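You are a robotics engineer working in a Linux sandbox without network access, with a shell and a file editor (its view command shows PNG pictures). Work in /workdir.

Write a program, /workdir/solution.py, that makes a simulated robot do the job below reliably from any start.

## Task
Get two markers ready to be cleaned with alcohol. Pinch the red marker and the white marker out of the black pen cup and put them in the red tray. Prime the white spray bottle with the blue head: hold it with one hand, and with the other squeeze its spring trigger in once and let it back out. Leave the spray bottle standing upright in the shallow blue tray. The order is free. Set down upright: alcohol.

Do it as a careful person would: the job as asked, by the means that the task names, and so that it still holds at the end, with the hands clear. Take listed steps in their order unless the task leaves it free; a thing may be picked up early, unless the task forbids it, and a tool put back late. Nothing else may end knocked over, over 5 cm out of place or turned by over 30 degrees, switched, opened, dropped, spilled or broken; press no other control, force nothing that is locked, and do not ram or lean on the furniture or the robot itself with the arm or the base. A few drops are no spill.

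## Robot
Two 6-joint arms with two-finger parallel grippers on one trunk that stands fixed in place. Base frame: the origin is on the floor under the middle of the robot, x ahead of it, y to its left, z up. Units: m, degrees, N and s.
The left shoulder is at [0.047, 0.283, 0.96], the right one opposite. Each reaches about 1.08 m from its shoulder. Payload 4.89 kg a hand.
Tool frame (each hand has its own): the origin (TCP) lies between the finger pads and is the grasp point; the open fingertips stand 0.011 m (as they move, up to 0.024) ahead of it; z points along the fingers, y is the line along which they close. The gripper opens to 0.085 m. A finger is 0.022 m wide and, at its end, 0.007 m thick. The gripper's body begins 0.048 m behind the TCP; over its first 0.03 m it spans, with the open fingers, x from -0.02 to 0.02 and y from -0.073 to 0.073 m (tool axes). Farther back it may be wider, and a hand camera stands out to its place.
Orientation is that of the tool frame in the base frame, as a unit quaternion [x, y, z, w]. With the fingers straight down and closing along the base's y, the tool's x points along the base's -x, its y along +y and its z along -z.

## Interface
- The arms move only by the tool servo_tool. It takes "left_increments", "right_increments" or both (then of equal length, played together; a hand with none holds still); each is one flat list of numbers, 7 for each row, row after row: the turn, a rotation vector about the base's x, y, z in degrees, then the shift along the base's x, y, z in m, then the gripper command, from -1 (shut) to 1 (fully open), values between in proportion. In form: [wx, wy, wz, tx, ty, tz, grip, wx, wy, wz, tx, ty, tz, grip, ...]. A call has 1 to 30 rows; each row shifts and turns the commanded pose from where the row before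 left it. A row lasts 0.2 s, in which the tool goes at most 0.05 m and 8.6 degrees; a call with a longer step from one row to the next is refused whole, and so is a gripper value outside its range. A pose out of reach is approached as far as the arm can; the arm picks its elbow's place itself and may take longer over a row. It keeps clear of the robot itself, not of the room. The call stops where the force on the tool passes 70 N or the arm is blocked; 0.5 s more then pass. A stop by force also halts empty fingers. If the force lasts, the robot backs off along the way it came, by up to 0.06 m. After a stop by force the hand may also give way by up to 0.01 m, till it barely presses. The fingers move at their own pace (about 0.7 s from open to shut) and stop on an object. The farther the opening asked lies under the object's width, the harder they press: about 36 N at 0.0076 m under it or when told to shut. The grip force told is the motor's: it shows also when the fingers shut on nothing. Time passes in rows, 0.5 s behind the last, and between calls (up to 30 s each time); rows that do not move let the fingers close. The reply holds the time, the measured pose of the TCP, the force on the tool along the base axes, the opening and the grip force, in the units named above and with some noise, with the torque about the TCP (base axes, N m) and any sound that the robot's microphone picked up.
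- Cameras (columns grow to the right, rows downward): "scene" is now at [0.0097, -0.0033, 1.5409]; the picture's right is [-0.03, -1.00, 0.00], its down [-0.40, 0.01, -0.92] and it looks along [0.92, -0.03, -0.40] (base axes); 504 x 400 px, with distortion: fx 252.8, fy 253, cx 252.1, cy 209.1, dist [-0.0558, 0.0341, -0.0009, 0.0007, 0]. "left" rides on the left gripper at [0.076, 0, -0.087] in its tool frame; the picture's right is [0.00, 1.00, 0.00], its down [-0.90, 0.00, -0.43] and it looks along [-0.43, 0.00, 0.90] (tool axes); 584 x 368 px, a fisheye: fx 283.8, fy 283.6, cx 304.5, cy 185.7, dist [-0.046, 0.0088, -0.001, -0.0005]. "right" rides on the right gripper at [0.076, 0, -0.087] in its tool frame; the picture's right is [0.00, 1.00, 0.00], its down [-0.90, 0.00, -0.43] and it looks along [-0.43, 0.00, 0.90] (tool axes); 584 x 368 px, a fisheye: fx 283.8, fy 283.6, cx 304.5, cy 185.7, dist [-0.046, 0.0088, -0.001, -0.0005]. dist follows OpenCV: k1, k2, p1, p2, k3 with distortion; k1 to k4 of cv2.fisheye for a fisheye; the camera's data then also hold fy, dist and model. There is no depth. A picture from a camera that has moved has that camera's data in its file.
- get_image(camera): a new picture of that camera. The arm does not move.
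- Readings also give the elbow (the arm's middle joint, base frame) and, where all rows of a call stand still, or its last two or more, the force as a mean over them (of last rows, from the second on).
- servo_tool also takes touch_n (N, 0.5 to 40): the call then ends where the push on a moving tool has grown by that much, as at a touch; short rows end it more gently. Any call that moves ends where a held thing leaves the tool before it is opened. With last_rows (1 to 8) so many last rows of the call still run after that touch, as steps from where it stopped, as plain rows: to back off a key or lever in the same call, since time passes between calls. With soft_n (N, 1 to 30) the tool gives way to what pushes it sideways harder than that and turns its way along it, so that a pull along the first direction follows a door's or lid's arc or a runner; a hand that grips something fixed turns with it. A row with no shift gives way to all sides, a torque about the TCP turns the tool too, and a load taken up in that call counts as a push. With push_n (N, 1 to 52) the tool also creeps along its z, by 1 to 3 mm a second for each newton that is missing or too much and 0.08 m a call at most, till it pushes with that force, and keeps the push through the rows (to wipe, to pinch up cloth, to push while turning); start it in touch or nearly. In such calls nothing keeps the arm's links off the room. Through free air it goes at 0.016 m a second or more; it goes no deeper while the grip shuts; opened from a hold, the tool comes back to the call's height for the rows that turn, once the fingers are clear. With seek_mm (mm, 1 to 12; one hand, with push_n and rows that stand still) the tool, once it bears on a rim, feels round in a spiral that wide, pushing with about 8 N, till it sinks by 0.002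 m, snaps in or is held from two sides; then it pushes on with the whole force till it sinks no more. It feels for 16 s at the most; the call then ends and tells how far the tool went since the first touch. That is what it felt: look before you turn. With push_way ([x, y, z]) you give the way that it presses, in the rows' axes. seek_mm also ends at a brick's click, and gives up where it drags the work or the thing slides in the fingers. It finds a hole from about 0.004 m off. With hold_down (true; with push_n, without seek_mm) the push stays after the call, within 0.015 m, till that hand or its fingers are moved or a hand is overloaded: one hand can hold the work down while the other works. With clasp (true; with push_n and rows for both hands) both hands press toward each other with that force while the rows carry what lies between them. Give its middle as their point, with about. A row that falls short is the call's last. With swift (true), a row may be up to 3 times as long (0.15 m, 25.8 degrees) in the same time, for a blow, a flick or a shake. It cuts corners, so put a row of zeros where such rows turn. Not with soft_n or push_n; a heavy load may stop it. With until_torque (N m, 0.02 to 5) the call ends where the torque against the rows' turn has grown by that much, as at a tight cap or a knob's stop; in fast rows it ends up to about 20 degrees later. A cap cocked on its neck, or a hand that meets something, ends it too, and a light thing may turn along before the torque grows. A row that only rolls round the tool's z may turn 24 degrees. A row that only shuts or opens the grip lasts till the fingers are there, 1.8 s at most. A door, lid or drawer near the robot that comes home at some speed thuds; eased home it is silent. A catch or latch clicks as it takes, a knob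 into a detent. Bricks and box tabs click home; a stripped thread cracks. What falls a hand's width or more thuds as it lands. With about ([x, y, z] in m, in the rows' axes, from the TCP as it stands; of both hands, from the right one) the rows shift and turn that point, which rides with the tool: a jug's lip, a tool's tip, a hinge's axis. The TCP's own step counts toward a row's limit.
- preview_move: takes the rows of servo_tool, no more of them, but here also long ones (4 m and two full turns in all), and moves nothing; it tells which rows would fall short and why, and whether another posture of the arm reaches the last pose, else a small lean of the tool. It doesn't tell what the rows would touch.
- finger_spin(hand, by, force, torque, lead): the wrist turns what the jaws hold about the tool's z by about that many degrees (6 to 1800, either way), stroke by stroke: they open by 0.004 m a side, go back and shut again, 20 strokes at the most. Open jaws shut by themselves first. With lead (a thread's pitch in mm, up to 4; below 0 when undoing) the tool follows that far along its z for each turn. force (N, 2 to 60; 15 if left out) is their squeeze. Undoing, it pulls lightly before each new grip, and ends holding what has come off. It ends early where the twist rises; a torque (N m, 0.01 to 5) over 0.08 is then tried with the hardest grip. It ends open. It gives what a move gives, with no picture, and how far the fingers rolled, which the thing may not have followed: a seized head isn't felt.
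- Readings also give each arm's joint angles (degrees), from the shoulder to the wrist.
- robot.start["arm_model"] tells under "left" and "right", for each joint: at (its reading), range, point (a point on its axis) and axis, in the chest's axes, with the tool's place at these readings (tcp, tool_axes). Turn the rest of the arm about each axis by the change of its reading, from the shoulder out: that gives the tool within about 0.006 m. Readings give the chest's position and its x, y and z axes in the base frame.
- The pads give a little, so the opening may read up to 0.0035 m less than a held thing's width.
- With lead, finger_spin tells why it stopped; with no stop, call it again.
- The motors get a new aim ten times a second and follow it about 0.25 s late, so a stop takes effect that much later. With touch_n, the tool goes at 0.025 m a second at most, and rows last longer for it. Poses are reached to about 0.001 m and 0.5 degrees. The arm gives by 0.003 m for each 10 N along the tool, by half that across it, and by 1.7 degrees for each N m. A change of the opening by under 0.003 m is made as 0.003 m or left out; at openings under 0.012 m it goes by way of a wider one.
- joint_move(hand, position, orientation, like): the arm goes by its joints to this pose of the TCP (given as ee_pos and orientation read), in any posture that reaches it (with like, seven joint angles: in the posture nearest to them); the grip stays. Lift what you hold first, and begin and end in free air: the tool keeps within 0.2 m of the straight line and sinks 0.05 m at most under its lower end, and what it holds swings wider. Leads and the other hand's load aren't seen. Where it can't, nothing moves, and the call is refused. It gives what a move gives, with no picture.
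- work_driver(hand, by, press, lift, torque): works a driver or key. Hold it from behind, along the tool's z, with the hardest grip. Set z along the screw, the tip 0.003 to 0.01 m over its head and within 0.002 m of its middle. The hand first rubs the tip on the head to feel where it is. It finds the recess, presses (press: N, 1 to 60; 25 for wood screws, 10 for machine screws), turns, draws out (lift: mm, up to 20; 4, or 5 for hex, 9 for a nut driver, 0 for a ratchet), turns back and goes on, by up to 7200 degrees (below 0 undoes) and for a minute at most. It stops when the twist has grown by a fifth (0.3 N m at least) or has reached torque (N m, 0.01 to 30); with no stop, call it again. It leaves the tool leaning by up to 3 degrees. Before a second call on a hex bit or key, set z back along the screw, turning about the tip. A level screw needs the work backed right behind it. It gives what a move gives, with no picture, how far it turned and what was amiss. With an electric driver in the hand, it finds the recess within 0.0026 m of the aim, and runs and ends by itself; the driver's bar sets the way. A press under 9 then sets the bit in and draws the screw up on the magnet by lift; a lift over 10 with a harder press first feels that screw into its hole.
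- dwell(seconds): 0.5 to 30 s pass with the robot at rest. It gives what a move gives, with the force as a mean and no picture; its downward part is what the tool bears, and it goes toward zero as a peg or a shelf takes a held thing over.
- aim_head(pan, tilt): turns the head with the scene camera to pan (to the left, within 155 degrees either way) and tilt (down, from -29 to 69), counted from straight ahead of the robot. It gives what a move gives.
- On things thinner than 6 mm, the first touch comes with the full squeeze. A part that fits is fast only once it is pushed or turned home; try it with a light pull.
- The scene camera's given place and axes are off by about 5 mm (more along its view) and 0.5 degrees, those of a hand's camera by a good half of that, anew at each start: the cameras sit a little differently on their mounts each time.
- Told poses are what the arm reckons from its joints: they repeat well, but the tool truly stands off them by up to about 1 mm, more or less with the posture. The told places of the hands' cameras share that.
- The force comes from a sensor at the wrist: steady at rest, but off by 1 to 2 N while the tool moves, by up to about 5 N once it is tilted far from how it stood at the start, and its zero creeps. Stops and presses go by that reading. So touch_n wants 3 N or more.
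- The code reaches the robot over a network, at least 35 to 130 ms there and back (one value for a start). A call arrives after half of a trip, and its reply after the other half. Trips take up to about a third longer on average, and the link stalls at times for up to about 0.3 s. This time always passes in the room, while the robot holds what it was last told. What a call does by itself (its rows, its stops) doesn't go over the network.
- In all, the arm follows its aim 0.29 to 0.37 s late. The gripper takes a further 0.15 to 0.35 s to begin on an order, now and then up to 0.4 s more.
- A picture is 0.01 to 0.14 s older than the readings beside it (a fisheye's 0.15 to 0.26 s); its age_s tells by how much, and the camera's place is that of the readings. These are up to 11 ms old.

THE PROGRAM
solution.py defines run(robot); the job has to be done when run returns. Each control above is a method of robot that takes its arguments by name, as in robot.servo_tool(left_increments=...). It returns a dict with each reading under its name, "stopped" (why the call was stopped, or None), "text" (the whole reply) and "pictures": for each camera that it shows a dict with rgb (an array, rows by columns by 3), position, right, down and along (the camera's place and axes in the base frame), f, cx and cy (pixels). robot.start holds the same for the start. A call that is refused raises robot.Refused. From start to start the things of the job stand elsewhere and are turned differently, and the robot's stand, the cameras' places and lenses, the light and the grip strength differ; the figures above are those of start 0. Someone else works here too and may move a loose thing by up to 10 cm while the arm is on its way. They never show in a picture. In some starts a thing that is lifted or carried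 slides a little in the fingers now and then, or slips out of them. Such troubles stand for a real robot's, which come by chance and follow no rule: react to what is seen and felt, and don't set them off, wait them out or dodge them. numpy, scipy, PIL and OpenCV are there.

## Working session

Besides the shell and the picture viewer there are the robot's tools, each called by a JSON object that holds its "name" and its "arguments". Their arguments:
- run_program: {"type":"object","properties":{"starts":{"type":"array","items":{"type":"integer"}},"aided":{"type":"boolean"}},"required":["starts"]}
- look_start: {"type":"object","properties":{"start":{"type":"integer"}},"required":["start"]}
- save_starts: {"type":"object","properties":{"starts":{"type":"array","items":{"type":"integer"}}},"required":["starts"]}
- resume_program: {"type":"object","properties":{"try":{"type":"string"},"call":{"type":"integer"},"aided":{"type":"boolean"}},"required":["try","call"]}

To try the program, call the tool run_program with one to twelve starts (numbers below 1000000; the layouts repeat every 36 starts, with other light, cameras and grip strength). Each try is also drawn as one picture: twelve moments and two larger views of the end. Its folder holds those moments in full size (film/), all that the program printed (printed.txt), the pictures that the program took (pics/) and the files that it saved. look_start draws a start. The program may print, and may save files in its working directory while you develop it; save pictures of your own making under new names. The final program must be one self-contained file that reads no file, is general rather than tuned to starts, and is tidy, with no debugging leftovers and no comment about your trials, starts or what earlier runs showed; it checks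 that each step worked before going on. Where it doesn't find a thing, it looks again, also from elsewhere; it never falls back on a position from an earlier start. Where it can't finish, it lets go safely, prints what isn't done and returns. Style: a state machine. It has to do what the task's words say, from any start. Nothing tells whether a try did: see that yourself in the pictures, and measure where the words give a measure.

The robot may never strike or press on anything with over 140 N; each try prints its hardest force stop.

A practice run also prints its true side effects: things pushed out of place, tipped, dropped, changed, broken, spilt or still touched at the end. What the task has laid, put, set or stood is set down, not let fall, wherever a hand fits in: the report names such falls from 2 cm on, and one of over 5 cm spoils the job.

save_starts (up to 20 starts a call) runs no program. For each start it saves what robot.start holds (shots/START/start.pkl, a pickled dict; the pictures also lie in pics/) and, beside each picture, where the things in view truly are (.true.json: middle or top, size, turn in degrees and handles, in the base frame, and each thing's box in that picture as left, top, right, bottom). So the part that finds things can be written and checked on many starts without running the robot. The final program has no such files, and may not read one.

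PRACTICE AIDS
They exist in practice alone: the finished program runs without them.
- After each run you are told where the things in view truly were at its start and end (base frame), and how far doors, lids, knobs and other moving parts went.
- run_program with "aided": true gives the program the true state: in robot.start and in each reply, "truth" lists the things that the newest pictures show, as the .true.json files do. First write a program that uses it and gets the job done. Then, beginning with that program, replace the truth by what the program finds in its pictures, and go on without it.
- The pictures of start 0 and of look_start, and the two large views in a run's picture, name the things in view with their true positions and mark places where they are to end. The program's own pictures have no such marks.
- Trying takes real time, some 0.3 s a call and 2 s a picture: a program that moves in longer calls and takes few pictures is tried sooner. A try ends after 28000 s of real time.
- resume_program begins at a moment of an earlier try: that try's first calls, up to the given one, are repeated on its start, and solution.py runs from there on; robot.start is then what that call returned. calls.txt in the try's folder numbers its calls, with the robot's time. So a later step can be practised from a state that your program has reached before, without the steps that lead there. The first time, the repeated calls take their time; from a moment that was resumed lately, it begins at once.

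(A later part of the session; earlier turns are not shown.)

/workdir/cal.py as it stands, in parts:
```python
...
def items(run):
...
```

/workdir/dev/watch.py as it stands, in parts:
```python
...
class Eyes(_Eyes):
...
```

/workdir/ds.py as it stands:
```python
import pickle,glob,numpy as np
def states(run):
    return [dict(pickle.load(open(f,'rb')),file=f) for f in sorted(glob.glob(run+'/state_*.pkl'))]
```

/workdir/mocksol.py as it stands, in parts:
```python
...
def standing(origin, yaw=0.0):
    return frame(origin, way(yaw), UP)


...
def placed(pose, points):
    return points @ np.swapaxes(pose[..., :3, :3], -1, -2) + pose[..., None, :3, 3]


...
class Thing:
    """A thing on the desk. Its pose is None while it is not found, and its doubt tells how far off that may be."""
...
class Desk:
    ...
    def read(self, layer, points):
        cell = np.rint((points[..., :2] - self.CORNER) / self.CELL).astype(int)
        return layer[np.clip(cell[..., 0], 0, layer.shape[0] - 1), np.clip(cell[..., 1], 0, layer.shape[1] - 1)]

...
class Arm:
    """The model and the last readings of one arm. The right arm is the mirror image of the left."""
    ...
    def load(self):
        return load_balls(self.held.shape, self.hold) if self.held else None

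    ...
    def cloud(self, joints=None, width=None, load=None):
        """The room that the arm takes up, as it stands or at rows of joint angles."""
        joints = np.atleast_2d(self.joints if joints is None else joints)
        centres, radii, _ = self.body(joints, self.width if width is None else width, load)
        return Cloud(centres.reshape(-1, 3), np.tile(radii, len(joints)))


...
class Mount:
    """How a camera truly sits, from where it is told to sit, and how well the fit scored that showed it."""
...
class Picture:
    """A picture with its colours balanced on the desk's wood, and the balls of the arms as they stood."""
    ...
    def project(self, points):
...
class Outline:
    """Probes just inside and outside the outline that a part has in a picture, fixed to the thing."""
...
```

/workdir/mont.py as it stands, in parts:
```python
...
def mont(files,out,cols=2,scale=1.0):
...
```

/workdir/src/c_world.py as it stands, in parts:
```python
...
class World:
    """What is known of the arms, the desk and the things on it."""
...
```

View /workdir/runs/011_start0/film.png

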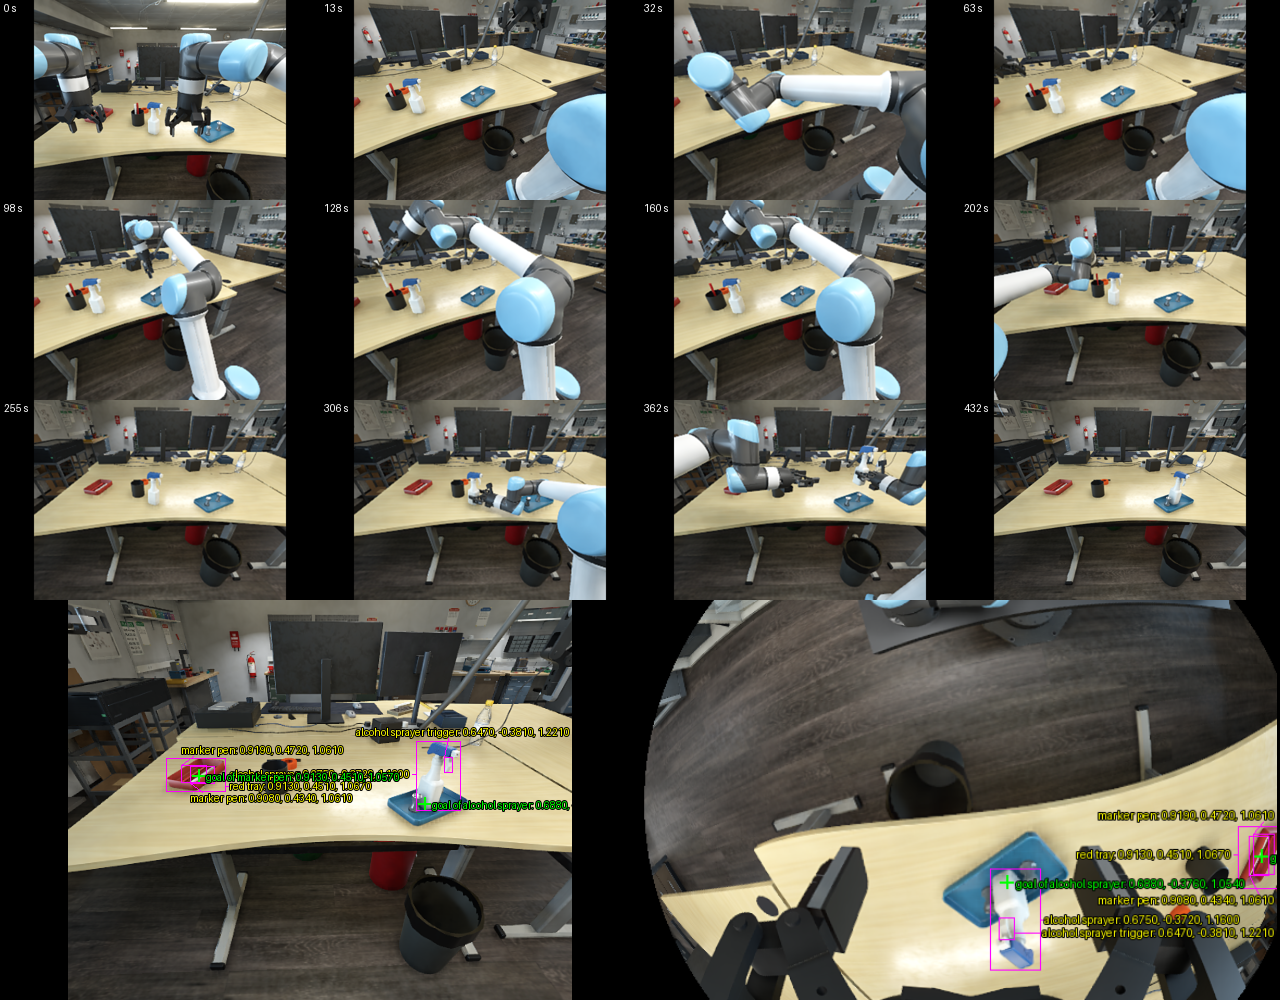

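```bash
cd /workdir && awk '/== pinch_marker/{n++} n>=1' runs/011_start2/log.txt | cut -c1-230 | head -150; ls runs/011_start2/pics | head -80 | tr '\n' ' '
```

```text
== pinch_marker
  [38] servo_tool t=103.9 [('r', 24)] L[0.3376, 0.3553, 1.4579] 0.0851/0.1 R[0.3378, -0.3555, 1.4575] 0.0851/0.0 
  [39] servo_tool t=106.6 [('l', 7)] L[0.3376, 0.3553, 1.4579] 0.0403/0.0 R[0.3379, -0.3555, 1.4575] 0.0851/0.0 
  [40] servo_tool t=112.0 [('l', 23)] L[0.7429, 0.2355, 1.2119] 0.0403/0.0 R[0.3379, -0.3555, 1.4575] 0.0851/0.1 
  [41] get_image left
  * moved? white marker False 0.88/0.43 d9
  [42] servo_tool t=116.1 [('l', 16)] L[0.7914, 0.1995, 1.1752] 0.0403/0.1 R[0.3379, -0.3555, 1.4575] 0.0851/0.1 
  [43] servo_tool t=118.8 [('l', 7)] L[0.7914, 0.1996, 1.1753] 0.0136/39.8 R[0.3379, -0.3555, 1.4575] 0.0851/0.2 
        marker pe [0.802, 0.191, 1.129] y0.0 t0 
  [44] servo_tool t=122.3 [('l', 14)] L[0.7909, 0.2, 1.3118] 0.0136/40.2 R[0.3379, -0.3555, 1.4575] 0.0851/0.1 
        marker pe [0.801, 0.191, 1.266] y0.0 t0  | HOLD [-2, -1, -1] F[0.5, -1.0, -0.9]
   cpu 0.2
== lay_marker
  [45] servo_tool t=128.7 [('r', 26)] L[0.7909, 0.2001, 1.3118] 0.0136/40.0 R[0.6208, 0.188, 1.2407] 0.0851/0.2 
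        marker pe [0.801, 0.191, 1.266] y1.0 t0  | HOLD [-2, -1, -1] F[0.7, -0.6, -2.1]
  [46] servo_tool t=132.2 [('l', 14)] L[0.7145, 0.2222, 1.5009] 0.0136/40.2 R[0.6209, 0.1878, 1.2408] 0.0851/0.0 
        marker pe [0.725, 0.213, 1.455] y1.0 t0  | HOLD [-2, -1, 0] F[1.0, 0.2, -1.8]
  [47] servo_tool t=138.7 [('l', 29)] L[0.6602, 0.4634, 1.1364] 0.0136/39.7 R[0.6203, 0.1882, 1.2407] 0.0851/0.1 
        marker pe [0.621, 0.436, 1.122] y122.0 t87  | HOLD [-1, 0, 1] F[0.4, -0.4, 0.1]
  [48] get_image right
  * hold slide 26 here 0.51 best-off 0 dist 0.36 white marker [0.602, 0.423, 1.127] z[0.81, 0.57, -0.12] y134 0.62/0.86 ERR [-19, -13, 5] off 24
   cpu 1.0
== lay_marker
  [49] servo_tool t=142.6 [('r', 10)] L[0.6601, 0.4635, 1.1366] 0.0136/39.4 R[0.6887, 0.2349, 1.2166] 0.0851/0.1 
        HOLD [-22, 0, -8] F[0.6, -2.0, 0.0]
  [50] servo_tool t=147.9 [('l', 23)] L[0.6364, 0.4105, 1.227] 0.0136/40.3 R[0.6887, 0.2349, 1.2166] 0.0851/0.0 
        marker pe [0.617, 0.439, 1.193] y2.0 t60  | HOLD [-24, -1, -8] F[0.2, -0.4, -0.7]
  [51] servo_tool t=153.0 [('l', 22)] L[0.5866, 0.3656, 1.326] 0.0136/40.3 R[0.6886, 0.2348, 1.2167] 0.0851/0.1 
        marker pe [0.623, 0.391, 1.306] y-65.0 t80  | HOLD [-23, 0, -8] F[-0.1, 0.5, -1.0]
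  [52] servo_tool t=156.4 [('l', 13)] L[0.5854, 0.3655, 1.1364] 0.0136/39.6 R[0.6886, 0.2348, 1.2167] 0.0851/0.1 
        marker pe [0.623, 0.391, 1.117] y-65.0 t80  | HOLD [-22, 0, -9] F[0.3, -0.2, 0.4]
  [53] get_image right
  * hold slide 30 here 0.33 best-off 0 dist 0.31 white marker [0.664, 0.42, 1.119] z[-0.82, -0.57, 0.12] y-64 0.52/0.97 ERR [41, 29, 2] off 51
   cpu 1.0
== lay_marker
SETBACK there is no way to lay the marker in the tray
   cpu 0.0
== recover
  [54] servo_tool t=160.6 [('l', 14)] L[0.5855, 0.3654, 1.196] 0.0136/39.4 R[0.6887, 0.2348, 1.2167] 0.0851/0.1 
        marker pe [0.622, 0.391, 1.176] y-66.0 t80  | HOLD [-48, 0, -18] F[-0.6, 0.4, -0.9]
   cpu 0.0
== survey
  [55] servo_tool t=166.8 [('r', 27)] L[0.5855, 0.3653, 1.196] 0.0136/40.6 R[0.3371, -0.3557, 1.4578] 0.0851/0.0 
        marker pe [0.622, 0.39, 1.176] y-66.0 t80  | HOLD [-49, 1, -18] F[-0.7, -0.2, 0.7]
  [56] aim_head t=168.2 [] L[0.5855, 0.3653, 1.196] 0.0136/39.9 R[0.3372, -0.3556, 1.4577] 0.0851/0.1 
        HOLD [-49, 1, -18] F[-0.5, 0.0, 0.4]
  [57] get_image scene
   cpu 0.2
== put_aside
  [58] servo_tool t=174.8 [('r', 27)] L[0.5854, 0.3654, 1.196] 0.0136/39.6 R[0.6641, 0.2433, 1.2761] 0.0851/0.1 
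        HOLD [-48, 0, -18] F[0.2, 0.0, 0.0]
  [59] get_image right
  * hold slide 26 here 0.00 best-off 0 dist 0.30 white marker [0.648, 0.41, 1.165] z[-0.81, -0.56, 0.18] y-68 0.35/0.82 ERR [26, 19, -11] off 34
  [60] servo_tool t=181.7 [('r', 27)] L[0.5855, 0.3653, 1.196] 0.0136/39.6 R[0.3365, -0.3554, 1.458] 0.0851/0.1 
        HOLD [-26, 1, -23] F[-0.5, 0.4, -0.1]
  [61] servo_tool t=185.1 [('l', 11)] L[0.5063, 0.3733, 1.3148] 0.0136/39.4 R[0.3366, -0.3553, 1.458] 0.0851/0.1 
        marker pe [0.543, 0.399, 1.295] y-66.0 t80  | HOLD [-25, 0, -22] F[-0.2, -0.3, -0.5]
  [62] servo_tool t=191.1 [('l', 26)] L[0.6099, 0.4179, 1.3025] 0.0136/40.0 R[0.3365, -0.3553, 1.458] 0.0851/0.0 
        marker pe [0.601, 0.442, 1.258] y22.0 t41  | HOLD [-27, 0, -18] F[-1.0, -0.2, 0.1]
  [63] servo_tool t=197.0 [('l', 26)] L[0.7086, 0.4909, 1.279] 0.0136/39.8 R[0.3366, -0.3554, 1.458] 0.0851/0.0 
        marker pe [0.723, 0.461, 1.238] y116.0 t48  | HOLD [-26, -1, -17] F[0.0, 0.0, -0.6]
  [64] servo_tool t=202.7 [('l', 25)] L[0.7812, 0.5757, 1.2513] 0.0136/40.1 R[0.3366, -0.3553, 1.458] 0.0851/0.1 
        marker pe [0.83, 0.575, 1.235] y-97.0 t83  | HOLD [-27, 1, -18] F[-0.3, 0.2, -0.2]
  [65] servo_tool t=205.7 [('l', 11)] L[0.8585, 0.5932, 1.1317] 0.0136/39.6 R[0.3366, -0.3553, 1.458] 0.0851/0.0 
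        marker pe [0.908, 0.592, 1.115] y-97.0 t83  | HOLD [-27, 1, -17] F[0.2, 0.4, -0.6]
  [66] servo_tool t=208.4 [('l', 10)] L[0.8588, 0.5932, 1.0885] 0.0136/39.6 R[0.3365, -0.3554, 1.458] 0.0851/0.0 
        marker pe [0.908, 0.592, 1.072] y-97.0 t83  | HOLD [-27, 1, -17] F[-0.3, 1.0, -0.5]
  [67] servo_tool t=210.9 [('l', 15)] L[0.8581, 0.5933, 1.0774] 0.0136/40.1 R[0.3366, -0.3553, 1.458] 0.0851/0.0 stopped in row 9 (left hand): the force on the tool changed by as much as was asked
        marker pe [0.908, 0.592, 1.062] y-95.0 t85  | HOLD [-26, 1, -18] F[0.5, 0.6, -1.4]
  [68] servo_tool t=212.6 [('l', 5)] L[0.8591, 0.5934, 1.078] 0.0136/39.2 R[0.3365, -0.3554, 1.458] 0.0851/0.1 
        marker pe [0.909, 0.592, 1.062] y-95.0 t85  | HOLD [-26, 1, -17] F[0.3, 0.3, 0.2]
  [69] servo_tool t=215.2 [('l', 7)] L[0.859, 0.5934, 1.078] 0.0231/0.0 R[0.3366, -0.3553, 1.458] 0.0851/0.1 
        marker pe [0.908, 0.592, 1.057] y-91.0 t89 
  [70] servo_tool t=217.5 [('l', 8)] L[0.8586, 0.593, 1.1331] 0.0231/0.0 R[0.3366, -0.3553, 1.458] 0.0851/0.0 
   cpu 1.3
== survey
  [71] servo_tool t=223.8 [('l', 28)] L[0.3373, 0.3557, 1.458] 0.0231/0.1 R[0.3365, -0.3554, 1.458] 0.0851/0.1 
  [72] aim_head t=224.9 [] L[0.3374, 0.3558, 1.4579] 0.0231/0.1 R[0.3366, -0.3553, 1.458] 0.0851/0.0 
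  [73] get_image scene
   cpu 0.2
== choose
   cpu 0.0
== measure
  [74] servo_tool t=228.3 [('l', 7)] L[0.3374, 0.3558, 1.458] 0.0851/0.1 R[0.3366, -0.3553, 1.458] 0.0851/0.0 
  [75] servo_tool t=233.6 [('l', 23)] L[0.8877, 0.5792, 1.2144] 0.0851/0.1 R[0.3366, -0.3554, 1.458] 0.0851/0.0 
  [76] get_image left
  [77] servo_tool t=237.6 [('l', 15)] L[0.8642, 0.6693, 1.1857] 0.0851/0.0 R[0.3366, -0.3552, 1.458] 0.0851/0.0 
  [78] get_image left
  [79] servo_tool t=243.5 [('l', 25)] L[0.9127, 0.4894, 1.1862] 0.0851/0.1 R[0.3365, -0.3554, 1.458] 0.0851/0.2 
  [80] get_image left
  * measure white marker [0.907, 0.592, 1.057] z[1.0, -0.01, 0.0] y-1 0.66/1.00 ERR [-1, 0, 0] off 1
   cpu 1.2
== choose
   cpu 0.0
== measure
  [81] servo_tool t=248.7 [('l', 17)] L[0.7297, 0.1245, 1.3003] 0.0851/0.1 R[0.3365, -0.3552, 1.458] 0.0851/0.1 
  [82] get_image left
  [83] servo_tool t=252.6 [('l', 15)] L[0.7303, 0.2316, 1.3003] 0.0851/0.1 R[0.3366, -0.3553, 1.458] 0.0851/0.1 
  [84] get_image left
  [85] servo_tool t=256.5 [('l', 15)] L[0.7845, 0.3202, 1.255] 0.0851/0.0 R[0.3367, -0.3553, 1.458] 0.0851/0.1 
  [86] get_image left
  * measure red marker [0.823, 0.178, 1.129] z[0.0, 0.0, 1.0] y0 0.85/0.66 ERR [-1, -2, 0] off 2
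   cpu 0.5
== choose
   cpu 0.0
== pinch_marker
  [87] servo_tool t=259.8 [('l', 7)] L[0.7844, 0.3201, 1.255] 0.0399/0.1 R[0.3365, -0.3553, 1.458] 0.0851/0.1 
  [88] servo_tool t=264.2 [('l', 18)] L[0.7947, 0.2827, 1.2272] 0.0399/0.1 R[0.3366, -0.3553, 1.458] 0.0851/0.1 
  [89] servo_tool t=268.5 [('l', 18)] L[0.7857, 0.2424, 1.2115] 0.0399/0.2 R[0.3365, -0.3554, 1.458] 0.0851/0.1 
  [90] get_image left
  * moved? red marker False 0.58/1.00 d4
  [91] servo_tool t=272.6 [('l', 16)] L[0.8161, 0.1899, 1.1772] 0.0399/0.0 R[0.3366, -0.3553, 1.458] 0.0851/0.1 
  [92] servo_tool t=275.4 [('l', 7)] L[0.816, 0.1899, 1.1772] 0.0136/39.9 R[0.3366, -0.3553, 1.458] 0.0851/0.0 
        marker pe [0.822, 0.179, 1.129] y0.0 t1 
  [93] servo_tool t=278.9 [('l', 14)] L[0.8155, 0.19, 1.313] 0.0136/39.5 R[0.3366, -0.3553, 1.458] 0.0851/0.0 
        marker pe [0.821, 0.179, 1.265] y0.0 t1  | HOLD [-1, 1, 0] F[0.9, -0.7, -2.6]
   cpu 0.4
== lay_marker
  [94] servo_tool t=284.3 [('r', 21)] L[0.8154, 0.1901, 1.313] 0.0136/40.0 R[0.6207, -0.0184, 1.3904] 0.0851/0.0 
        marker pe [0.821, 0.179, 1.265] y0.0 t0  | HOLD [-1, 1, 0] F[0.3, -0.6, -2.3]
  [95] servo_tool t=287.4 [('l', 12)] L[0.7039, 0.0992, 1.3837] 0.0136/39.6 R[0.6206, -0.0186, 1.3903] 0.0851/0.1 
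        marker pe [0.71, 0.088, 1.336] y0.0 t0  | HOLD [0, 0, 0] F[0.4, -0.9, -1.5]
  [96] servo_tool t=289.6 [('l', 16)] L[0.7049, 0.1707, 1.3096] 0.0/32.5 R[0.6206, -0.0187, 1.3903] 0.0851/0.1 stopped in row 9 (left hand): the held thing left the tool
        marker pe [0.659, 0.294, 1.077] y12.0 t74  | HOLD [-206, 97, 29] F[0.1, -0.9, -1.0]
        TEXT ['heard: thud, thud'] ['stopped', 'text', 't', 'chest position', 'chest axes', 'head pan, tilt', 'heard', 'truth', 'pictures']
SETBACK the red marker slipped out of the left hand
   cpu 0.4
== recover
   cpu 0.0
== survey
  [97] servo_tool t=294.4 [('l', 20)] L[0.3369, 0.3555, 1.4572] 0.0/32.1 R[0.6206, -0.0185, 1.3903] 0.0851/0.1 
        marker pe [0.661, 0.294, 1.076] y21.0 t74 
  [98] servo_tool t=299.4 [('r', 21)] L[0.3372, 0.3554, 1.4571] 0.0/32.3 R[0.3375, -0.3557, 1.458] 0.0851/0.1 
  [99] aim_head t=300.5 [] L[0.3371, 0.3555, 1.4571] 0.0/31.6 R[0.3375, -0.3556, 1.458] 0.0851/0.2 
  [100] get_image scene
   cpu 0.3
== choose
   cpu 0.0
== measure
  [101] servo_tool t=304.0 [('l', 7)] L[0.3371, 0.3555, 1.4571] 0.0851/0.1 R[0.3375, -0.3556, 1.458] 0.0851/0.0 
  [102] servo_tool t=309.2 [('l', 22)] L[0.8602, 0.5653, 1.215] 0.0851/0.0 R[0.3376, -0.3556, 1.458] 0.0851/0.0 
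  [103] get_image left
  [104] servo_tool t=314.1 [('l', 20)] L[0.8387, 0.7104, 1.1562] 0.0851/0.0 R[0.3376, -0.3556, 1.4579] 0.0851/0.0 
  [105] get_image left
  [106] servo_tool t=319.1 [('l', 20)] L[0.8668, 0.5866, 1.2356] 0.0851/0.0 R[0.3374, -0.3557, 1.458] 0.0851/0.0 
  [107] servo_tool t=321.4 [('l', 8)] L[0.8733, 0.4672, 1.166] 0.0851/0.1 R[0.3375, -0.3556, 1.458] 0.0851/0.0 
  [108] get_image left
  * measure white marker [0.907, 0.593, 1.057] z[1.0, 0.01, 0.0] y0 0.66/1.00 ERR [-1, 1, 0] off 2
   cpu 1.3
== choose
000_left.json 000_left.png 000_right.json 000_right.png 000_scene.json 000_scene.png 005_scene.json 005_scene.png 007_scene.json 007_scene.png 009_scene.json 009_scene.png 012_right.json 012_right.png 014_right.json 014_right.png 019_right.json 019_right.png 023_left.json 023_left.png 026_left.json 026_left.png 028_left.json 028_left.png 032_left.json 032_left.png 035_left.json 035_left.png 037_left.json 037_left.png 041_right.json 041_right.png 044_right.json 044_right.png 048_right.json 048_right.png 054_left.json 054_left.png 064_right.json 064_right.png 071_right.json 071_right.png 076_scene.json 076_scene.png 078_right.json 078_right.png 096_scene.json 096_scene.png 099_left.json 099_left.png 102_left.json 102_left.png 104_left.json 104_left.png 106_left.json 106_left.png 109_left.json 109_left.png 111_left.json 111_left.png 116_left.json 116_left.png 128_scene.json 128_scene.png 131_left.json 131_left.png 133_left.json 133_left.png 137_left.json 137_left.png 140_left.json 140_left.png 142_left.json 142_left.png 145_left.json 145_left.png 149_left.json 149_left.png 153_scene.json 153_scene.png 
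```

```bash
cd /workdir && cat vl.py mont.py; sed -n 1,200p mock.py
```

```text
"""vision lab"""
import ds, glob, numpy as np, cv2, pickle, time, types
S=types.ModuleType('S'); S.__name__='mocksol'
exec(compile(''.join(open(f'/workdir/{f}.py').read() for f in ['src/a_head','src/b_arm','src/c_world','src/d_plan','src/f_sight','dev/logged']),'S','exec'),S.__dict__)
RUNS=sorted(glob.glob('/workdir/runs/008_*')+glob.glob('/workdir/runs/010_*'))
def pic(s):
    cl=[S.Arm(n).cloud(a['joints'],a['width']) for n,a in s['arms'].items()]
    return S.Picture(s['pic'],S.Mount(),cl)
def draw(p,shape,pose,things=(),im=None,col=(0,255,0),scale=1):
    im=cv2.resize(np.clip(p.rgb,0,255).astype(np.uint8),None,fx=scale,fy=scale,interpolation=cv2.INTER_CUBIC) if im is None else im
    for part in shape.parts:
        o=S.Outline(p,part,pose,things)
        if len(o.probes):
            for u in p.project(S.placed(pose,o.probes[:,2:4].mean(1))): cv2.circle(im,tuple(np.rint((u+0.5)*scale-0.5).astype(int).tolist()),1,col,-1)
    return im
def crop(p,shape,pose,things=(),size=300,extra=()):
    uv=p.project(S.placed(pose,shape.corners)); uv=uv[uv[:,0]!=-9]; c=(uv.max(0)+uv.min(0))/2; h=max((uv.max(0)-uv.min(0)).max()/2*1.2,20)
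    sc=size/2/h; im=draw(p,shape,pose,things,scale=sc)
    for sh,po,col in extra: draw(p,sh,po,things,im,col,sc)
    return cv2.getRectSubPix(im,(size,size),tuple(((c+0.5)*sc).tolist()))
def steps(run):
    """states labelled with the job state they were taken in"""
    lab={};cur=''
    import re
    for l in open(run+'/log.txt'):
        if l.startswith('=='): cur=l[3:].strip(); idx=len(lab)
        m=re.match(r'\s+\[(\d+)\] get_image',l)
        if m: lab[int(m.group(1))]=(cur,idx)
    groups={}
    for s in ds.states(run): groups.setdefault(lab[s['n']],[]).append(s)
    return [(k[0],v) for k,v in groups.items()]
def world_of(s):
    w=S.World()
    for t in [w.bottle,w.cup,w.red_tray,w.blue_tray,*w.markers]: t.pose=s['things'][t.name]
    w.figures=[S.Thing('figure',S.FIGURE,S.standing(np.array([*t['centre'][:2],1.054]))) for t in s['seen'].get('wet resin figure',[])]
    return w
def solid(w,without): return [t for t in [w.bottle,w.cup,w.red_tray,w.blue_tray,*w.markers,*w.figures] if t.pose is not None and t not in without]
def err(a,b): return np.append(1000*(a[:3,3]-b[:3,3]),S.turn_between(b,a))
def camframe(p):
    return p.view
def correct(p,v):
    p.mount.offset=np.linalg.inv(S.twist(np.asarray(v))); return p
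CAL={**pickle.load(open('/workdir/cal0.pkl','rb')),**pickle.load(open('/workdir/cal1.pkl','rb'))}

class Replay:
    """Eyes fed from saved states"""
    def __init__(s):
        s.w=S.World(); s.e=S.Eyes(s,s.w)
    def get_image(s,camera): return {'pictures':{camera:s.cur['pic']}}
    def shoot(s,st):
        s.cur=st
        for a in s.w.arms:
            d=st['arms'][a.name]; a.joints,a.pose,a.width=d['joints'],d['pose'],d['width']
        return s.e.shoot(st['camera'])
np.set_printoptions(precision=2,suppress=True,linewidth=200)
import sys
from PIL import Image, ImageDraw
def mont(files,out,cols=2,scale=1.0):
    ims=[Image.open(f).convert('RGB') if isinstance(f,str) else Image.fromarray(f) for f in files]
    w=max(i.width for i in ims); h=max(i.height for i in ims)
    W=Image.new('RGB',(w*cols,h*((len(ims)+cols-1)//cols)))
    for k,i in enumerate(ims):
        W.paste(i,(w*(k%cols),h*(k//cols)))
        if isinstance(files[k],str): ImageDraw.Draw(W).text((w*(k%cols)+3,h*(k//cols)+3),files[k].split('/')[-1],fill=(255,255,0))
    if scale!=1: W=W.resize((int(W.width*scale),int(W.height*scale)),Image.LANCZOS)
    W.save(out)
if __name__=='__main__':
    mont(sys.argv[4:],sys.argv[1],int(sys.argv[2]),float(sys.argv[3]))
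"""A kinematic stand-in for the robot, to try the planner offline."""
import sys, pickle, json, io, contextlib, time, numpy as np, importlib
from scipy.spatial.transform import Rotation as Rot
S=importlib.import_module('mocksol')
import kin
def layout(n):
    d=pickle.load(open(f'/workdir/shots/{n}/start.pkl','rb')); T={}
    for c in ['scene','left','right']:
        for t in json.load(open(f'/workdir/shots/{n}/pics/000_{c}.true.json'))['things']:
            if 'trigger' in t['name']: continue
            t=dict(t)
            if 'top' in t: t['centre']=[*t['top'][:2],1.062]; t['tilt']=0
            T[(t['name'],tuple(np.round(t['centre'][:2],3)))]=t
    T=[t for t in T.values() if t['name']!='wet resin figure']
    return d,T
EXTRA=json.load(open('/workdir/extra.json'))
class Mock:
    mock=True
    class Refused(Exception): pass
    def __init__(s,n,rng=None):
        d,T=layout(n); s.t=0; s.pan=d['head pan, tilt'][0]
        T=[t for t in T if t['name'] not in('tape roll',) and not(t['name']=='marker pen' and t['tilt']>5)]
        for t in EXTRA.get(str(n),[]):
            if not any(u['name']==t['name'] for u in T): T.append(t)
        s.T=T
        if not any(t['name']=='pen cup' for t in T):
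            m=min((t for t in T if t['name']=='marker pen'),key=lambda t:t['centre'][0]); T.append(dict(name='pen cup',centre=[m['centre'][0]+0.007,m['centre'][1]-0.012,1.097],yaw=0,tilt=0))
        tray=[t for t in T if t['name']=='drip tray'][0]
        for a in (-0.06,0.04):
            T.append(dict(name='wet resin figure',centre=list(np.array(tray['centre'])+a*S.way(tray['yaw'])),yaw=0,tilt=0))
        s.arms={}
        for h in('left','right'):
            a=S.Arm(h); a.update(d); s.arms[h]=a; a.obj=None
        s.start=s.reply()
    def reply(s,stopped=None):
        r={'t':round(s.t,1),'stopped':stopped,'head pan, tilt':[s.pan,30],'text':'','truth':[dict(t,centre=[round(float(v),4) for v in t['centre']]) for t in s.T]}
        for h,a in s.arms.items():
            r.update({h+'_ee_pos':a.pose[:3,3].round(4).tolist(),h+'_orientation':Rot.from_matrix(a.pose[:3,:3]).as_quat().tolist(),h+'_joint angles':np.insert(a.joints,2,0).round(1).tolist(),h+'_grip_width':round(a.width,4),h+'_grip_force':35 if a.width>getattr(a,'ask',1)+0.002 else 0,h+'_wrist_force':[0,0,0]})
        return r
    def move(s,a,pose,flip):
        q=kin.ik(a.name,pose[:3,3],pose[:3,:3],flip)
        if q is None or not kin.ok(q): return False
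        a.joints,a.pose=q,pose
        if a.obj:
            t,hold=a.obj; P=pose@hold; t['centre']=P[:3,3].tolist(); t['tilt']=float(np.degrees(np.arccos(np.clip(P[2,2],-1,1)))); t['yaw']=float(S.heading_of(P[:3,0]))
        return True
    def servo_tool(s,touch_n=None,**kw):
        stopped=None
        for k,v in kw.items():
            a=s.arms[k.split('_')[0]]; rows=np.reshape(v,(-1,7))
            if len(rows)>30 or np.linalg.norm(rows[:,:3],axis=1).max()>8.6 or np.linalg.norm(rows[:,3:6],axis=1).max()>0.05: raise s.Refused('row too long')
            s.t+=0.2*len(rows)+0.6
            for r in rows:
                P=a.pose.copy(); P[:3,:3]=Rot.from_rotvec(r[:3],degrees=True).as_matrix()@P[:3,:3]; P[:3,3]+=r[3:6]
                if not s.move(a,P,a.joints[4]<0): stopped='out of reach'; break
                if touch_n and a.obj:
                    t=a.obj[0]; low=t['centre'][2]-(0.106 if t['name'][0]=='a' else 0.007)
                    if low<1.0545 and (t['name'][0]!='a' or low<1.0505 or np.linalg.norm(np.subtract(t['centre'],[u for u in s.T if u['name']=='drip tray'][0]['centre'])[:2])<0.1) or S.placed(a.pose,S.hand_balls(0.014)[:30,:3])[:,2].min()-0.004<1.0545: stopped='touch'; break
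            ask=(rows[-1,6]+1)/2*0.085
            if abs(ask-getattr(a,'ask',0.085))>1e-3:
                a.ask=ask; a.width=ask; a.obj=None
                for t in s.T:
                    c=np.array(t['centre']); rel=(c-a.pose[:3,3])@a.pose[:3,:3]
                    if t['name']=='marker pen' and ask<0.014 and abs(rel[1])<0.008 and np.linalg.norm(rel)<0.07:
                        a.width=0.0135; a.obj=(t,np.linalg.inv(a.pose)@S.standing(c))
                    if t['name'][0]=='a' and ask<0.05 and np.linalg.norm(rel)<0.07:
                        if ask>0.03: a.width=0.051; continue
                        a.width=0.030 if a.pose[2,3]>c[2]+0.025 else 0.042 if a.pose[2,3]>c[2] else 0.05 if abs(S.way(t['yaw'])@a.pose[:3,1])<0.7 else 0.066; a.obj=(t,np.linalg.inv(a.pose)@S.standing(c,t['yaw']))
        return s.reply(stopped)
    def joint_move(s,hand,position,orientation,like):
        a=s.arms[hand]; P=np.eye(4); P[:3,:3]=Rot.from_quat(orientation).as_matrix(); P[:3,3]=position
        s.move(a,P,like[5]<0); s.t+=3; return s.reply()
    def aim_head(s,pan,tilt): s.pan=pan; s.t+=1; return s.reply()
    def dwell(s,seconds): return s.reply()
    def get_image(s,camera):
        p=np.array([0,0,1.53]) if camera=='scene' else S.placed(s.arms[camera].pose,S.CAMERA_AT[None])[0]
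        return dict(truth=s.reply()['truth'],pictures={camera:dict(position=p)},stopped=None,text='')
if __name__=='__main__':
    verbose=sys.argv[1]=='-v'
    for n in map(int,sys.argv[1+verbose:]):
        out=io.StringIO(); t0=time.time()
        try:
            m=Mock(n)
            with contextlib.redirect_stdout(out): S.run(m)
        except Exception as e:
            import traceback; out.write('EXC '+traceback.format_exc()[-700:].replace('\n',' / '))
        L=out.getvalue().split('\n')
        if verbose: print('\n'.join(L))
        print(n,'%.0fs'%(time.time()-t0),'robot %.0fs'%m.t,' '.join(l[3:8] for l in L if l.startswith('==') and l[3:8] not in('choos','measu','surve','searc')),[l for l in L if l and l[0] not in ' ='],flush=True)
```

```bash
cd /workdir && cat ds.py; cat > rl.py <<'E'
"""replay lab for the dev build's state files"""
import glob, pickle, re, types, numpy as np, cv2
from mont import mont
S=types.ModuleType('S'); S.__name__='mocksol'
exec(compile(''.join(open(f'/workdir/{f}.py').read() for f in ['src/a_head','src/b_arm','src/c_world','src/d_plan','src/e_drive','src/f_sight','dev/logged']),'S','exec'),S.__dict__)
np.set_printoptions(precision=3,suppress=True,linewidth=200)
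def run_dir(r): return glob.glob(f'/workdir/runs/{r}')[0]
def state(r,n): return pickle.load(open(f'{run_dir(r)}/state_{n:03d}.pkl','rb'))
def world(s):
    w=S.World()
    for t in [*w.fixtures,*w.markers]: t.pose=s['things'][t.name]; t.doubt=s['doubts'][t.name]
    w.figures=[S.Thing('figure',S.FIGURE,p) for p in s.get('figures',[])] or [S.Thing('figure',S.FIGURE,S.standing(np.array([*t['centre'][:2],1.054]))) for t in s['seen'].get('wet resin figure',[])]
    for a in w.arms:
        d=s['arms'][a.name]; a.joints,a.pose,a.width,a.hold=d['joints'],d['pose'],d['width'],d['hold']
        a.held=next((t for t in [*w.fixtures,*w.markers] if t.name==d['held']),None)
    return w
def pic(s):
    m=S.Mount(); m.offset=s['mount']
    return S.Picture(s['pic'],m,[S.Arm(n).cloud(a['joints'],a['width']) for n,a in s['arms'].items()])
def eyes(w): return S.Eyes(None,w)
def draw(p,shape,pose,things=(),im=None,col=(0,255,0),scale=1):
    im=cv2.resize(np.clip(p.rgb,0,255).astype(np.uint8),None,fx=scale,fy=scale,interpolation=cv2.INTER_CUBIC) if im is None else im
    for part in shape.parts:
        o=S.Outline(p,part,pose,things)
        if len(o.probes):
            for u in p.project(S.placed(pose,o.probes[:,2:4].mean(1))): cv2.circle(im,tuple(np.rint((u+0.5)*scale-0.5).astype(int).tolist()),1,col,-1)
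    return im
def crop(p,shape,pose,things=(),size=400,extra=(),zoom=1.4):
    uv=p.project(S.placed(pose,shape.corners)); uv=uv[uv[:,0]!=-9]; c=(uv.max(0)+uv.min(0))/2; h=max((uv.max(0)-uv.min(0)).max()/2*zoom,20)
    sc=size/2/h; im=draw(p,shape,pose,things,scale=sc)
    for sh,po,col in extra: draw(p,sh,po,things,im,col,sc)
    return cv2.getRectSubPix(im,(size,size),tuple(((c+0.5)*sc).tolist()))
def raw(s): return np.asarray(s['pic']['rgb'],np.uint8)
E
python3 - <<'E'
from rl import *
r='011_start2'
s=state(r,48); w=world(s); p=pic(s); m=w.markers[0]
ims=[raw(s),crop(p,m.shape,m.pose,size=368)]
import os
ns=sorted(int(f[-7:-4]) for f in glob.glob(run_dir(r)+'/state_*')); print(ns)
for n in [x for x in ns if x>108][:4]: ims.append(raw(state(r,n)))
mont(ims,'v/a.png',2)
E
sed -n '/\[108\]/,/\[150\]/p' runs/011_start2/log.txt | cut -c1-200; grep -v "^  \[" runs/011_start2/log.txt | grep -v "^        " | cut -c1-200 | sed -n '90,200p' | grep -v cpu
```

```text
import pickle,glob,numpy as np
def states(run):
    return [dict(pickle.load(open(f,'rb')),file=f) for f in sorted(glob.glob(run+'/state_*.pkl'))]
[4, 6, 8, 10, 12, 15, 18, 20, 22, 25, 27, 29, 32, 34, 37, 41, 48, 53, 57, 59, 73, 76, 78, 80, 82, 84, 86, 90, 100, 103, 105, 108, 111, 113, 115, 119, 122, 125, 127, 129, 132, 139, 140, 149, 152, 154, 157, 159, 161, 164, 168, 175, 178, 180, 183, 187, 194, 197, 199, 202, 205, 212, 215, 217, 219, 222, 229, 232, 234, 237, 240, 247, 250, 252, 254, 257, 264, 267, 269, 272, 275, 282, 285, 287, 291, 293, 296, 299, 302, 309, 312, 314, 317, 320, 327, 330, 332, 335, 338, 345, 348, 351, 354, 357]
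  [108] get_image left
  * measure white marker [0.907, 0.593, 1.057] z[1.0, 0.01, 0.0] y0 0.66/1.00 ERR [-1, 1, 0] off 2
   cpu 1.3
== choose
   cpu 0.0
== measure
  [109] servo_tool t=324.9 [('l', 8)] L[0.7941, 0.4627, 1.2362] 0.0851/0.0 R[0.3375, -0.3556, 1.458] 0.0851/0.0 
  [110] servo_tool t=328.6 [('l', 15)] L[0.6313, 0.1254, 1.2961] 0.0851/0.1 R[0.3374, -0.3556, 1.458] 0.0851/0.1 
  [111] get_image left
  [112] servo_tool t=332.6 [('l', 15)] L[0.6311, 0.2328, 1.2961] 0.0851/0.0 R[0.3375, -0.3556, 1.458] 0.0851/0.0 
  [113] get_image left
  [114] servo_tool t=336.7 [('l', 16)] L[0.7237, 0.2861, 1.2953] 0.0851/0.1 R[0.3375, -0.3556, 1.458] 0.0851/0.0 
  [115] get_image left
  * measure red marker [0.678, 0.281, 1.057] z[-0.26, 0.97, 0.0] y105 0.48/0.59 ERR [17, -13, -19] off 28
   cpu 1.5
== choose
   cpu 0.0
== pinch_marker
  [116] servo_tool t=341.6 [('l', 7)] L[0.7237, 0.286, 1.2954] 0.0403/0.0 R[0.3375, -0.3556, 1.458] 0.0851/0.1 
  [117] servo_tool t=345.9 [('l', 18)] L[0.6987, 0.2791, 1.2104] 0.0403/0.0 R[0.3375, -0.3556, 1.458] 0.0851/0.1 
  [118] servo_tool t=350.1 [('l', 17)] L[0.6778, 0.2827, 1.1541] 0.0403/0.0 R[0.3375, -0.3556, 1.458] 0.0851/0.1 
  [119] get_image left
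  * moved? red marker True 0.84/0.82 d24
SETBACK the red marker is not where it was
   cpu 0.8
== recover
   cpu 0.0
== survey
  [120] servo_tool t=355.0 [('l', 20)] L[0.3369, 0.3556, 1.4573] 0.0403/0.1 R[0.3376, -0.3556, 1.458] 0.0851/0.0 
  [121] aim_head t=356.1 [] L[0.337, 0.3556, 1.4573] 0.0403/0.0 R[0.3375, -0.3556, 1.458] 0.0851/0.1 
  [122] get_image scene
   cpu 0.3
== choose
   cpu 0.0
== measure
  [123] servo_tool t=359.3 [('l', 7)] L[0.3371, 0.3556, 1.4581] 0.0847/0.1 R[0.3375, -0.3556, 1.458] 0.0851/0.0 
  [124] servo_tool t=363.9 [('l', 19)] L[0.713, 0.4128, 1.157] 0.0847/0.1 R[0.3375, -0.3556, 1.458] 0.0851/0.1 
  [125] get_image left
  [126] servo_tool t=368.3 [('l', 17)] L[0.6255, 0.2677, 1.2146] 0.0847/0.1 R[0.3375, -0.3556, 1.458] 0.0851/0.1 
  [127] get_image left
  [128] servo_tool t=373.1 [('l', 19)] L[0.6917, 0.2287, 1.2145] 0.0847/0.1 R[0.3375, -0.3556, 1.458] 0.0851/0.0 
  [129] get_image left
  * measure red marker [0.661, 0.295, 1.076] z[-0.46, 0.84, 0.28] y102 0.67/1.00 ERR [0, 1, 0] off 1
   cpu 2.1
== choose
   cpu 0.0
== pinch_marker
  [130] servo_tool t=378.4 [('l', 7)] L[0.6917, 0.2287, 1.2145] 0.0395/0.1 R[0.3375, -0.3556, 1.458] 0.0851/0.0 
  [131] servo_tool t=381.0 [('l', 9)] L[0.6608, 0.293, 1.1615] 0.0395/0.1 R[0.3376, -0.3556, 1.458] 0.0851/0.1 
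  [132] get_image left
  * moved? red marker False 0.68/1.00 d1
  [133] servo_tool t=385.1 [('l', 16)] L[0.6608, 0.295, 1.0909] 0.0395/0.0 R[0.3375, -0.3556, 1.458] 0.0851/0.0 
  [134] servo_tool t=387.8 [('l', 7)] L[0.6609, 0.295, 1.0909] 0.0115/39.7 R[0.3375, -0.3556, 1.458] 0.0851/0.1 
  [135] servo_tool t=390.1 [('l', 8)] L[0.6605, 0.2949, 1.1405] 0.0115/40.0 R[0.3375, -0.3556, 1.458] 0.0851/0.1 
        marker pe [0.661, 0.294, 1.126] y21.0 t74  | HOLD [1, 0, -1] F[0.2, -0.3, -0.4]
   cpu 0.9
== lay_marker
  [136] servo_tool t=395.4 [('r', 21)] L[0.6605, 0.295, 1.1404] 0.0115/39.8 R[0.6427, 0.0857, 1.3259] 0.0851/0.0 
        HOLD [1, 0, -1] F[0.0, -0.5, -0.7]
  [137] servo_tool t=398.5 [('l', 12)] L[0.6068, 0.4275, 1.2107] 0.0115/40.3 R[0.6426, 0.0856, 1.3261] 0.0851/0.2 
        marker pe [0.607, 0.427, 1.196] y21.0 t73  | HOLD [1, 0, 0] F[0.2, -0.6, -0.2]
  [138] servo_tool t=403.8 [('l', 23)] L[0.646, 0.4078, 1.1364] 0.0115/39.6 R[0.6426, 0.0855, 1.3261] 0.0851/0.1 
        marker pe [0.642, 0.404, 1.123] y-55.0 t90  | HOLD [2, -1, -1] F[0.5, -1.3, 0.1]
  [139] get_image right
  * hold slide 0 here 0.64 best-off 7 dist 0.48 red marker [0.643, 0.406, 1.122] z[0.82, 0.57, -0.0] y-56 0.65/0.82 ERR [1, 2, -1] off 2
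  [140] get_image left
  * moved? red tray False 0.83/0.69 d0
  [141] servo_tool t=407.5 [('l', 10)] L[0.6464, 0.4066, 1.0933] 0.0115/39.7 R[0.6426, 0.0855, 1.3261] 0.0851/0.1 
        marker pe [0.642, 0.403, 1.08] y-55.0 t90  | HOLD [2, 0, -1] F[0.5, -0.7, 0.4]
  [142] servo_tool t=410.2 [('l', 15)] L[0.6469, 0.4066, 1.0793] 0.0115/39.8 R[0.6426, 0.0855, 1.3261] 0.0851/0.0 stopped in row 10 (left hand): the force on the tool changed by as much as was asked
        marker pe [0.643, 0.403, 1.066] y-55.0 t90  | HOLD [1, -1, -1] F[0.1, -0.6, 1.1]
  [143] servo_tool t=411.9 [('l', 5)] L[0.6468, 0.4066, 1.0793] 0.0115/39.8 R[0.6426, 0.0855, 1.3261] 0.0851/0.0 
        HOLD [1, -1, -1] F[0.3, -0.5, 0.5]
  [144] servo_tool t=414.4 [('l', 7)] L[0.6468, 0.4066, 1.0793] 0.0231/0.1 R[0.6426, 0.0855, 1.3261] 0.0851/0.1 
        marker pe [0.643, 0.403, 1.061] y-56.0 t89  | red tray [0.634, 0.42, 1.067] y-145.0 t0 
  [145] servo_tool t=416.8 [('l', 8)] L[0.646, 0.4066, 1.1348] 0.0231/0.1 R[0.6426, 0.0855, 1.3261] 0.0851/0.0 
   cpu 1.0
== survey
  [146] servo_tool t=421.1 [('l', 18)] L[0.3382, 0.3559, 1.4575] 0.0231/0.1 R[0.6426, 0.0856, 1.326] 0.0851/0.0 
  [147] servo_tool t=426.1 [('r', 21)] L[0.3378, 0.3559, 1.4577] 0.0231/0.0 R[0.3369, -0.3559, 1.4577] 0.0851/0.0 
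  [148] aim_head t=427.2 [] L[0.3378, 0.3559, 1.4577] 0.0231/0.0 R[0.3371, -0.3559, 1.4576] 0.0851/0.1 
  [149] get_image scene
   cpu 0.3
== choose
   cpu 0.0
== measure
  [150] servo_tool t=430.5 [('l', 7)] L[0.3378, 0.3559, 1.4577] 0.0851/0.1 R[0.3371, -0.3558, 1.4576] 0.0851/0.2 
SETBACK the red marker is not where it was
== recover
== survey
== choose
== measure
  * measure red marker [0.661, 0.295, 1.076] z[-0.46, 0.84, 0.28] y102 0.67/1.00 ERR [0, 1, 0] off 1
== choose
== pinch_marker
  * moved? red marker False 0.68/1.00 d1
== lay_marker
  * hold slide 0 here 0.64 best-off 7 dist 0.48 red marker [0.643, 0.406, 1.122] z[0.82, 0.57, -0.0] y-56 0.65/0.82 ERR [1, 2, -1] off 2
  * moved? red tray False 0.83/0.69 d0
== survey
== choose
== measure
  * measure white marker [0.907, 0.593, 1.057] z[1.0, -0.0, 0.0] y-0 0.68/1.00 ERR [-1, 1, 0] off 2
== choose
== measure
  * measure red marker [0.642, 0.404, 1.061] z[0.82, 0.57, 0.0] y35 0.54/1.00 ERR [-1, 1, 0] off 2
== choose
== pinch_marker
  * moved? white marker False 0.91/1.00 d1
SETBACK the fingers shut at 0.000 m, which is not the white marker
== recover
== survey
== choose
== measure
  * measure white marker [0.907, 0.583, 1.057] z[1.0, 0.01, 0.0] y0 0.66/1.00 ERR [-1, 1, 0] off 1
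== choose
== pinch_marker
  * moved? white marker False 0.85/1.00 d1
SETBACK the fingers shut at 0.000 m, which is not the white marker
== recover
== survey
== choose
== measure
  * measure white marker [0.907, 0.584, 1.057] z[1.0, 0.01, 0.0] y0 0.63/1.00 ERR [-1, 1, 0] off 1
== choose
== pinch_marker
  * moved? white marker False 0.87/1.00 d2
SETBACK the fingers shut at 0.000 m, which is not the white marker
== recover
== survey
== choose
== measure
  * measure white marker [0.906, 0.577, 1.057] z[1.0, 0.01, 0.0] y0 0.78/1.00 ERR [-2, 0, 0] off 2
== choose
== pinch_marker
  * moved? white marker False 0.86/1.00 d1
SETBACK the fingers shut at 0.000 m, which is not the white marker
== recover
== survey
== choose
== measure
  * measure white marker [0.907, 0.567, 1.057] z[1.0, 0.03, 0.0] y2 0.61/1.00 ERR [-1, 0, 0] off 1
== choose
== pinch_marker
  * moved? white marker False 0.89/1.00 d2
SETBACK the fingers shut at 0.000 m, which is not the white marker
== recover
== survey
== choose
== measure
  * measure white marker [0.906, 0.587, 1.057] z[1.0, -0.01, 0.0] y-1 0.81/1.00 ERR [-2, 0, 0] off 2
== choose
== pinch_marker
  * moved? white marker False 0.84/1.00 d1
```

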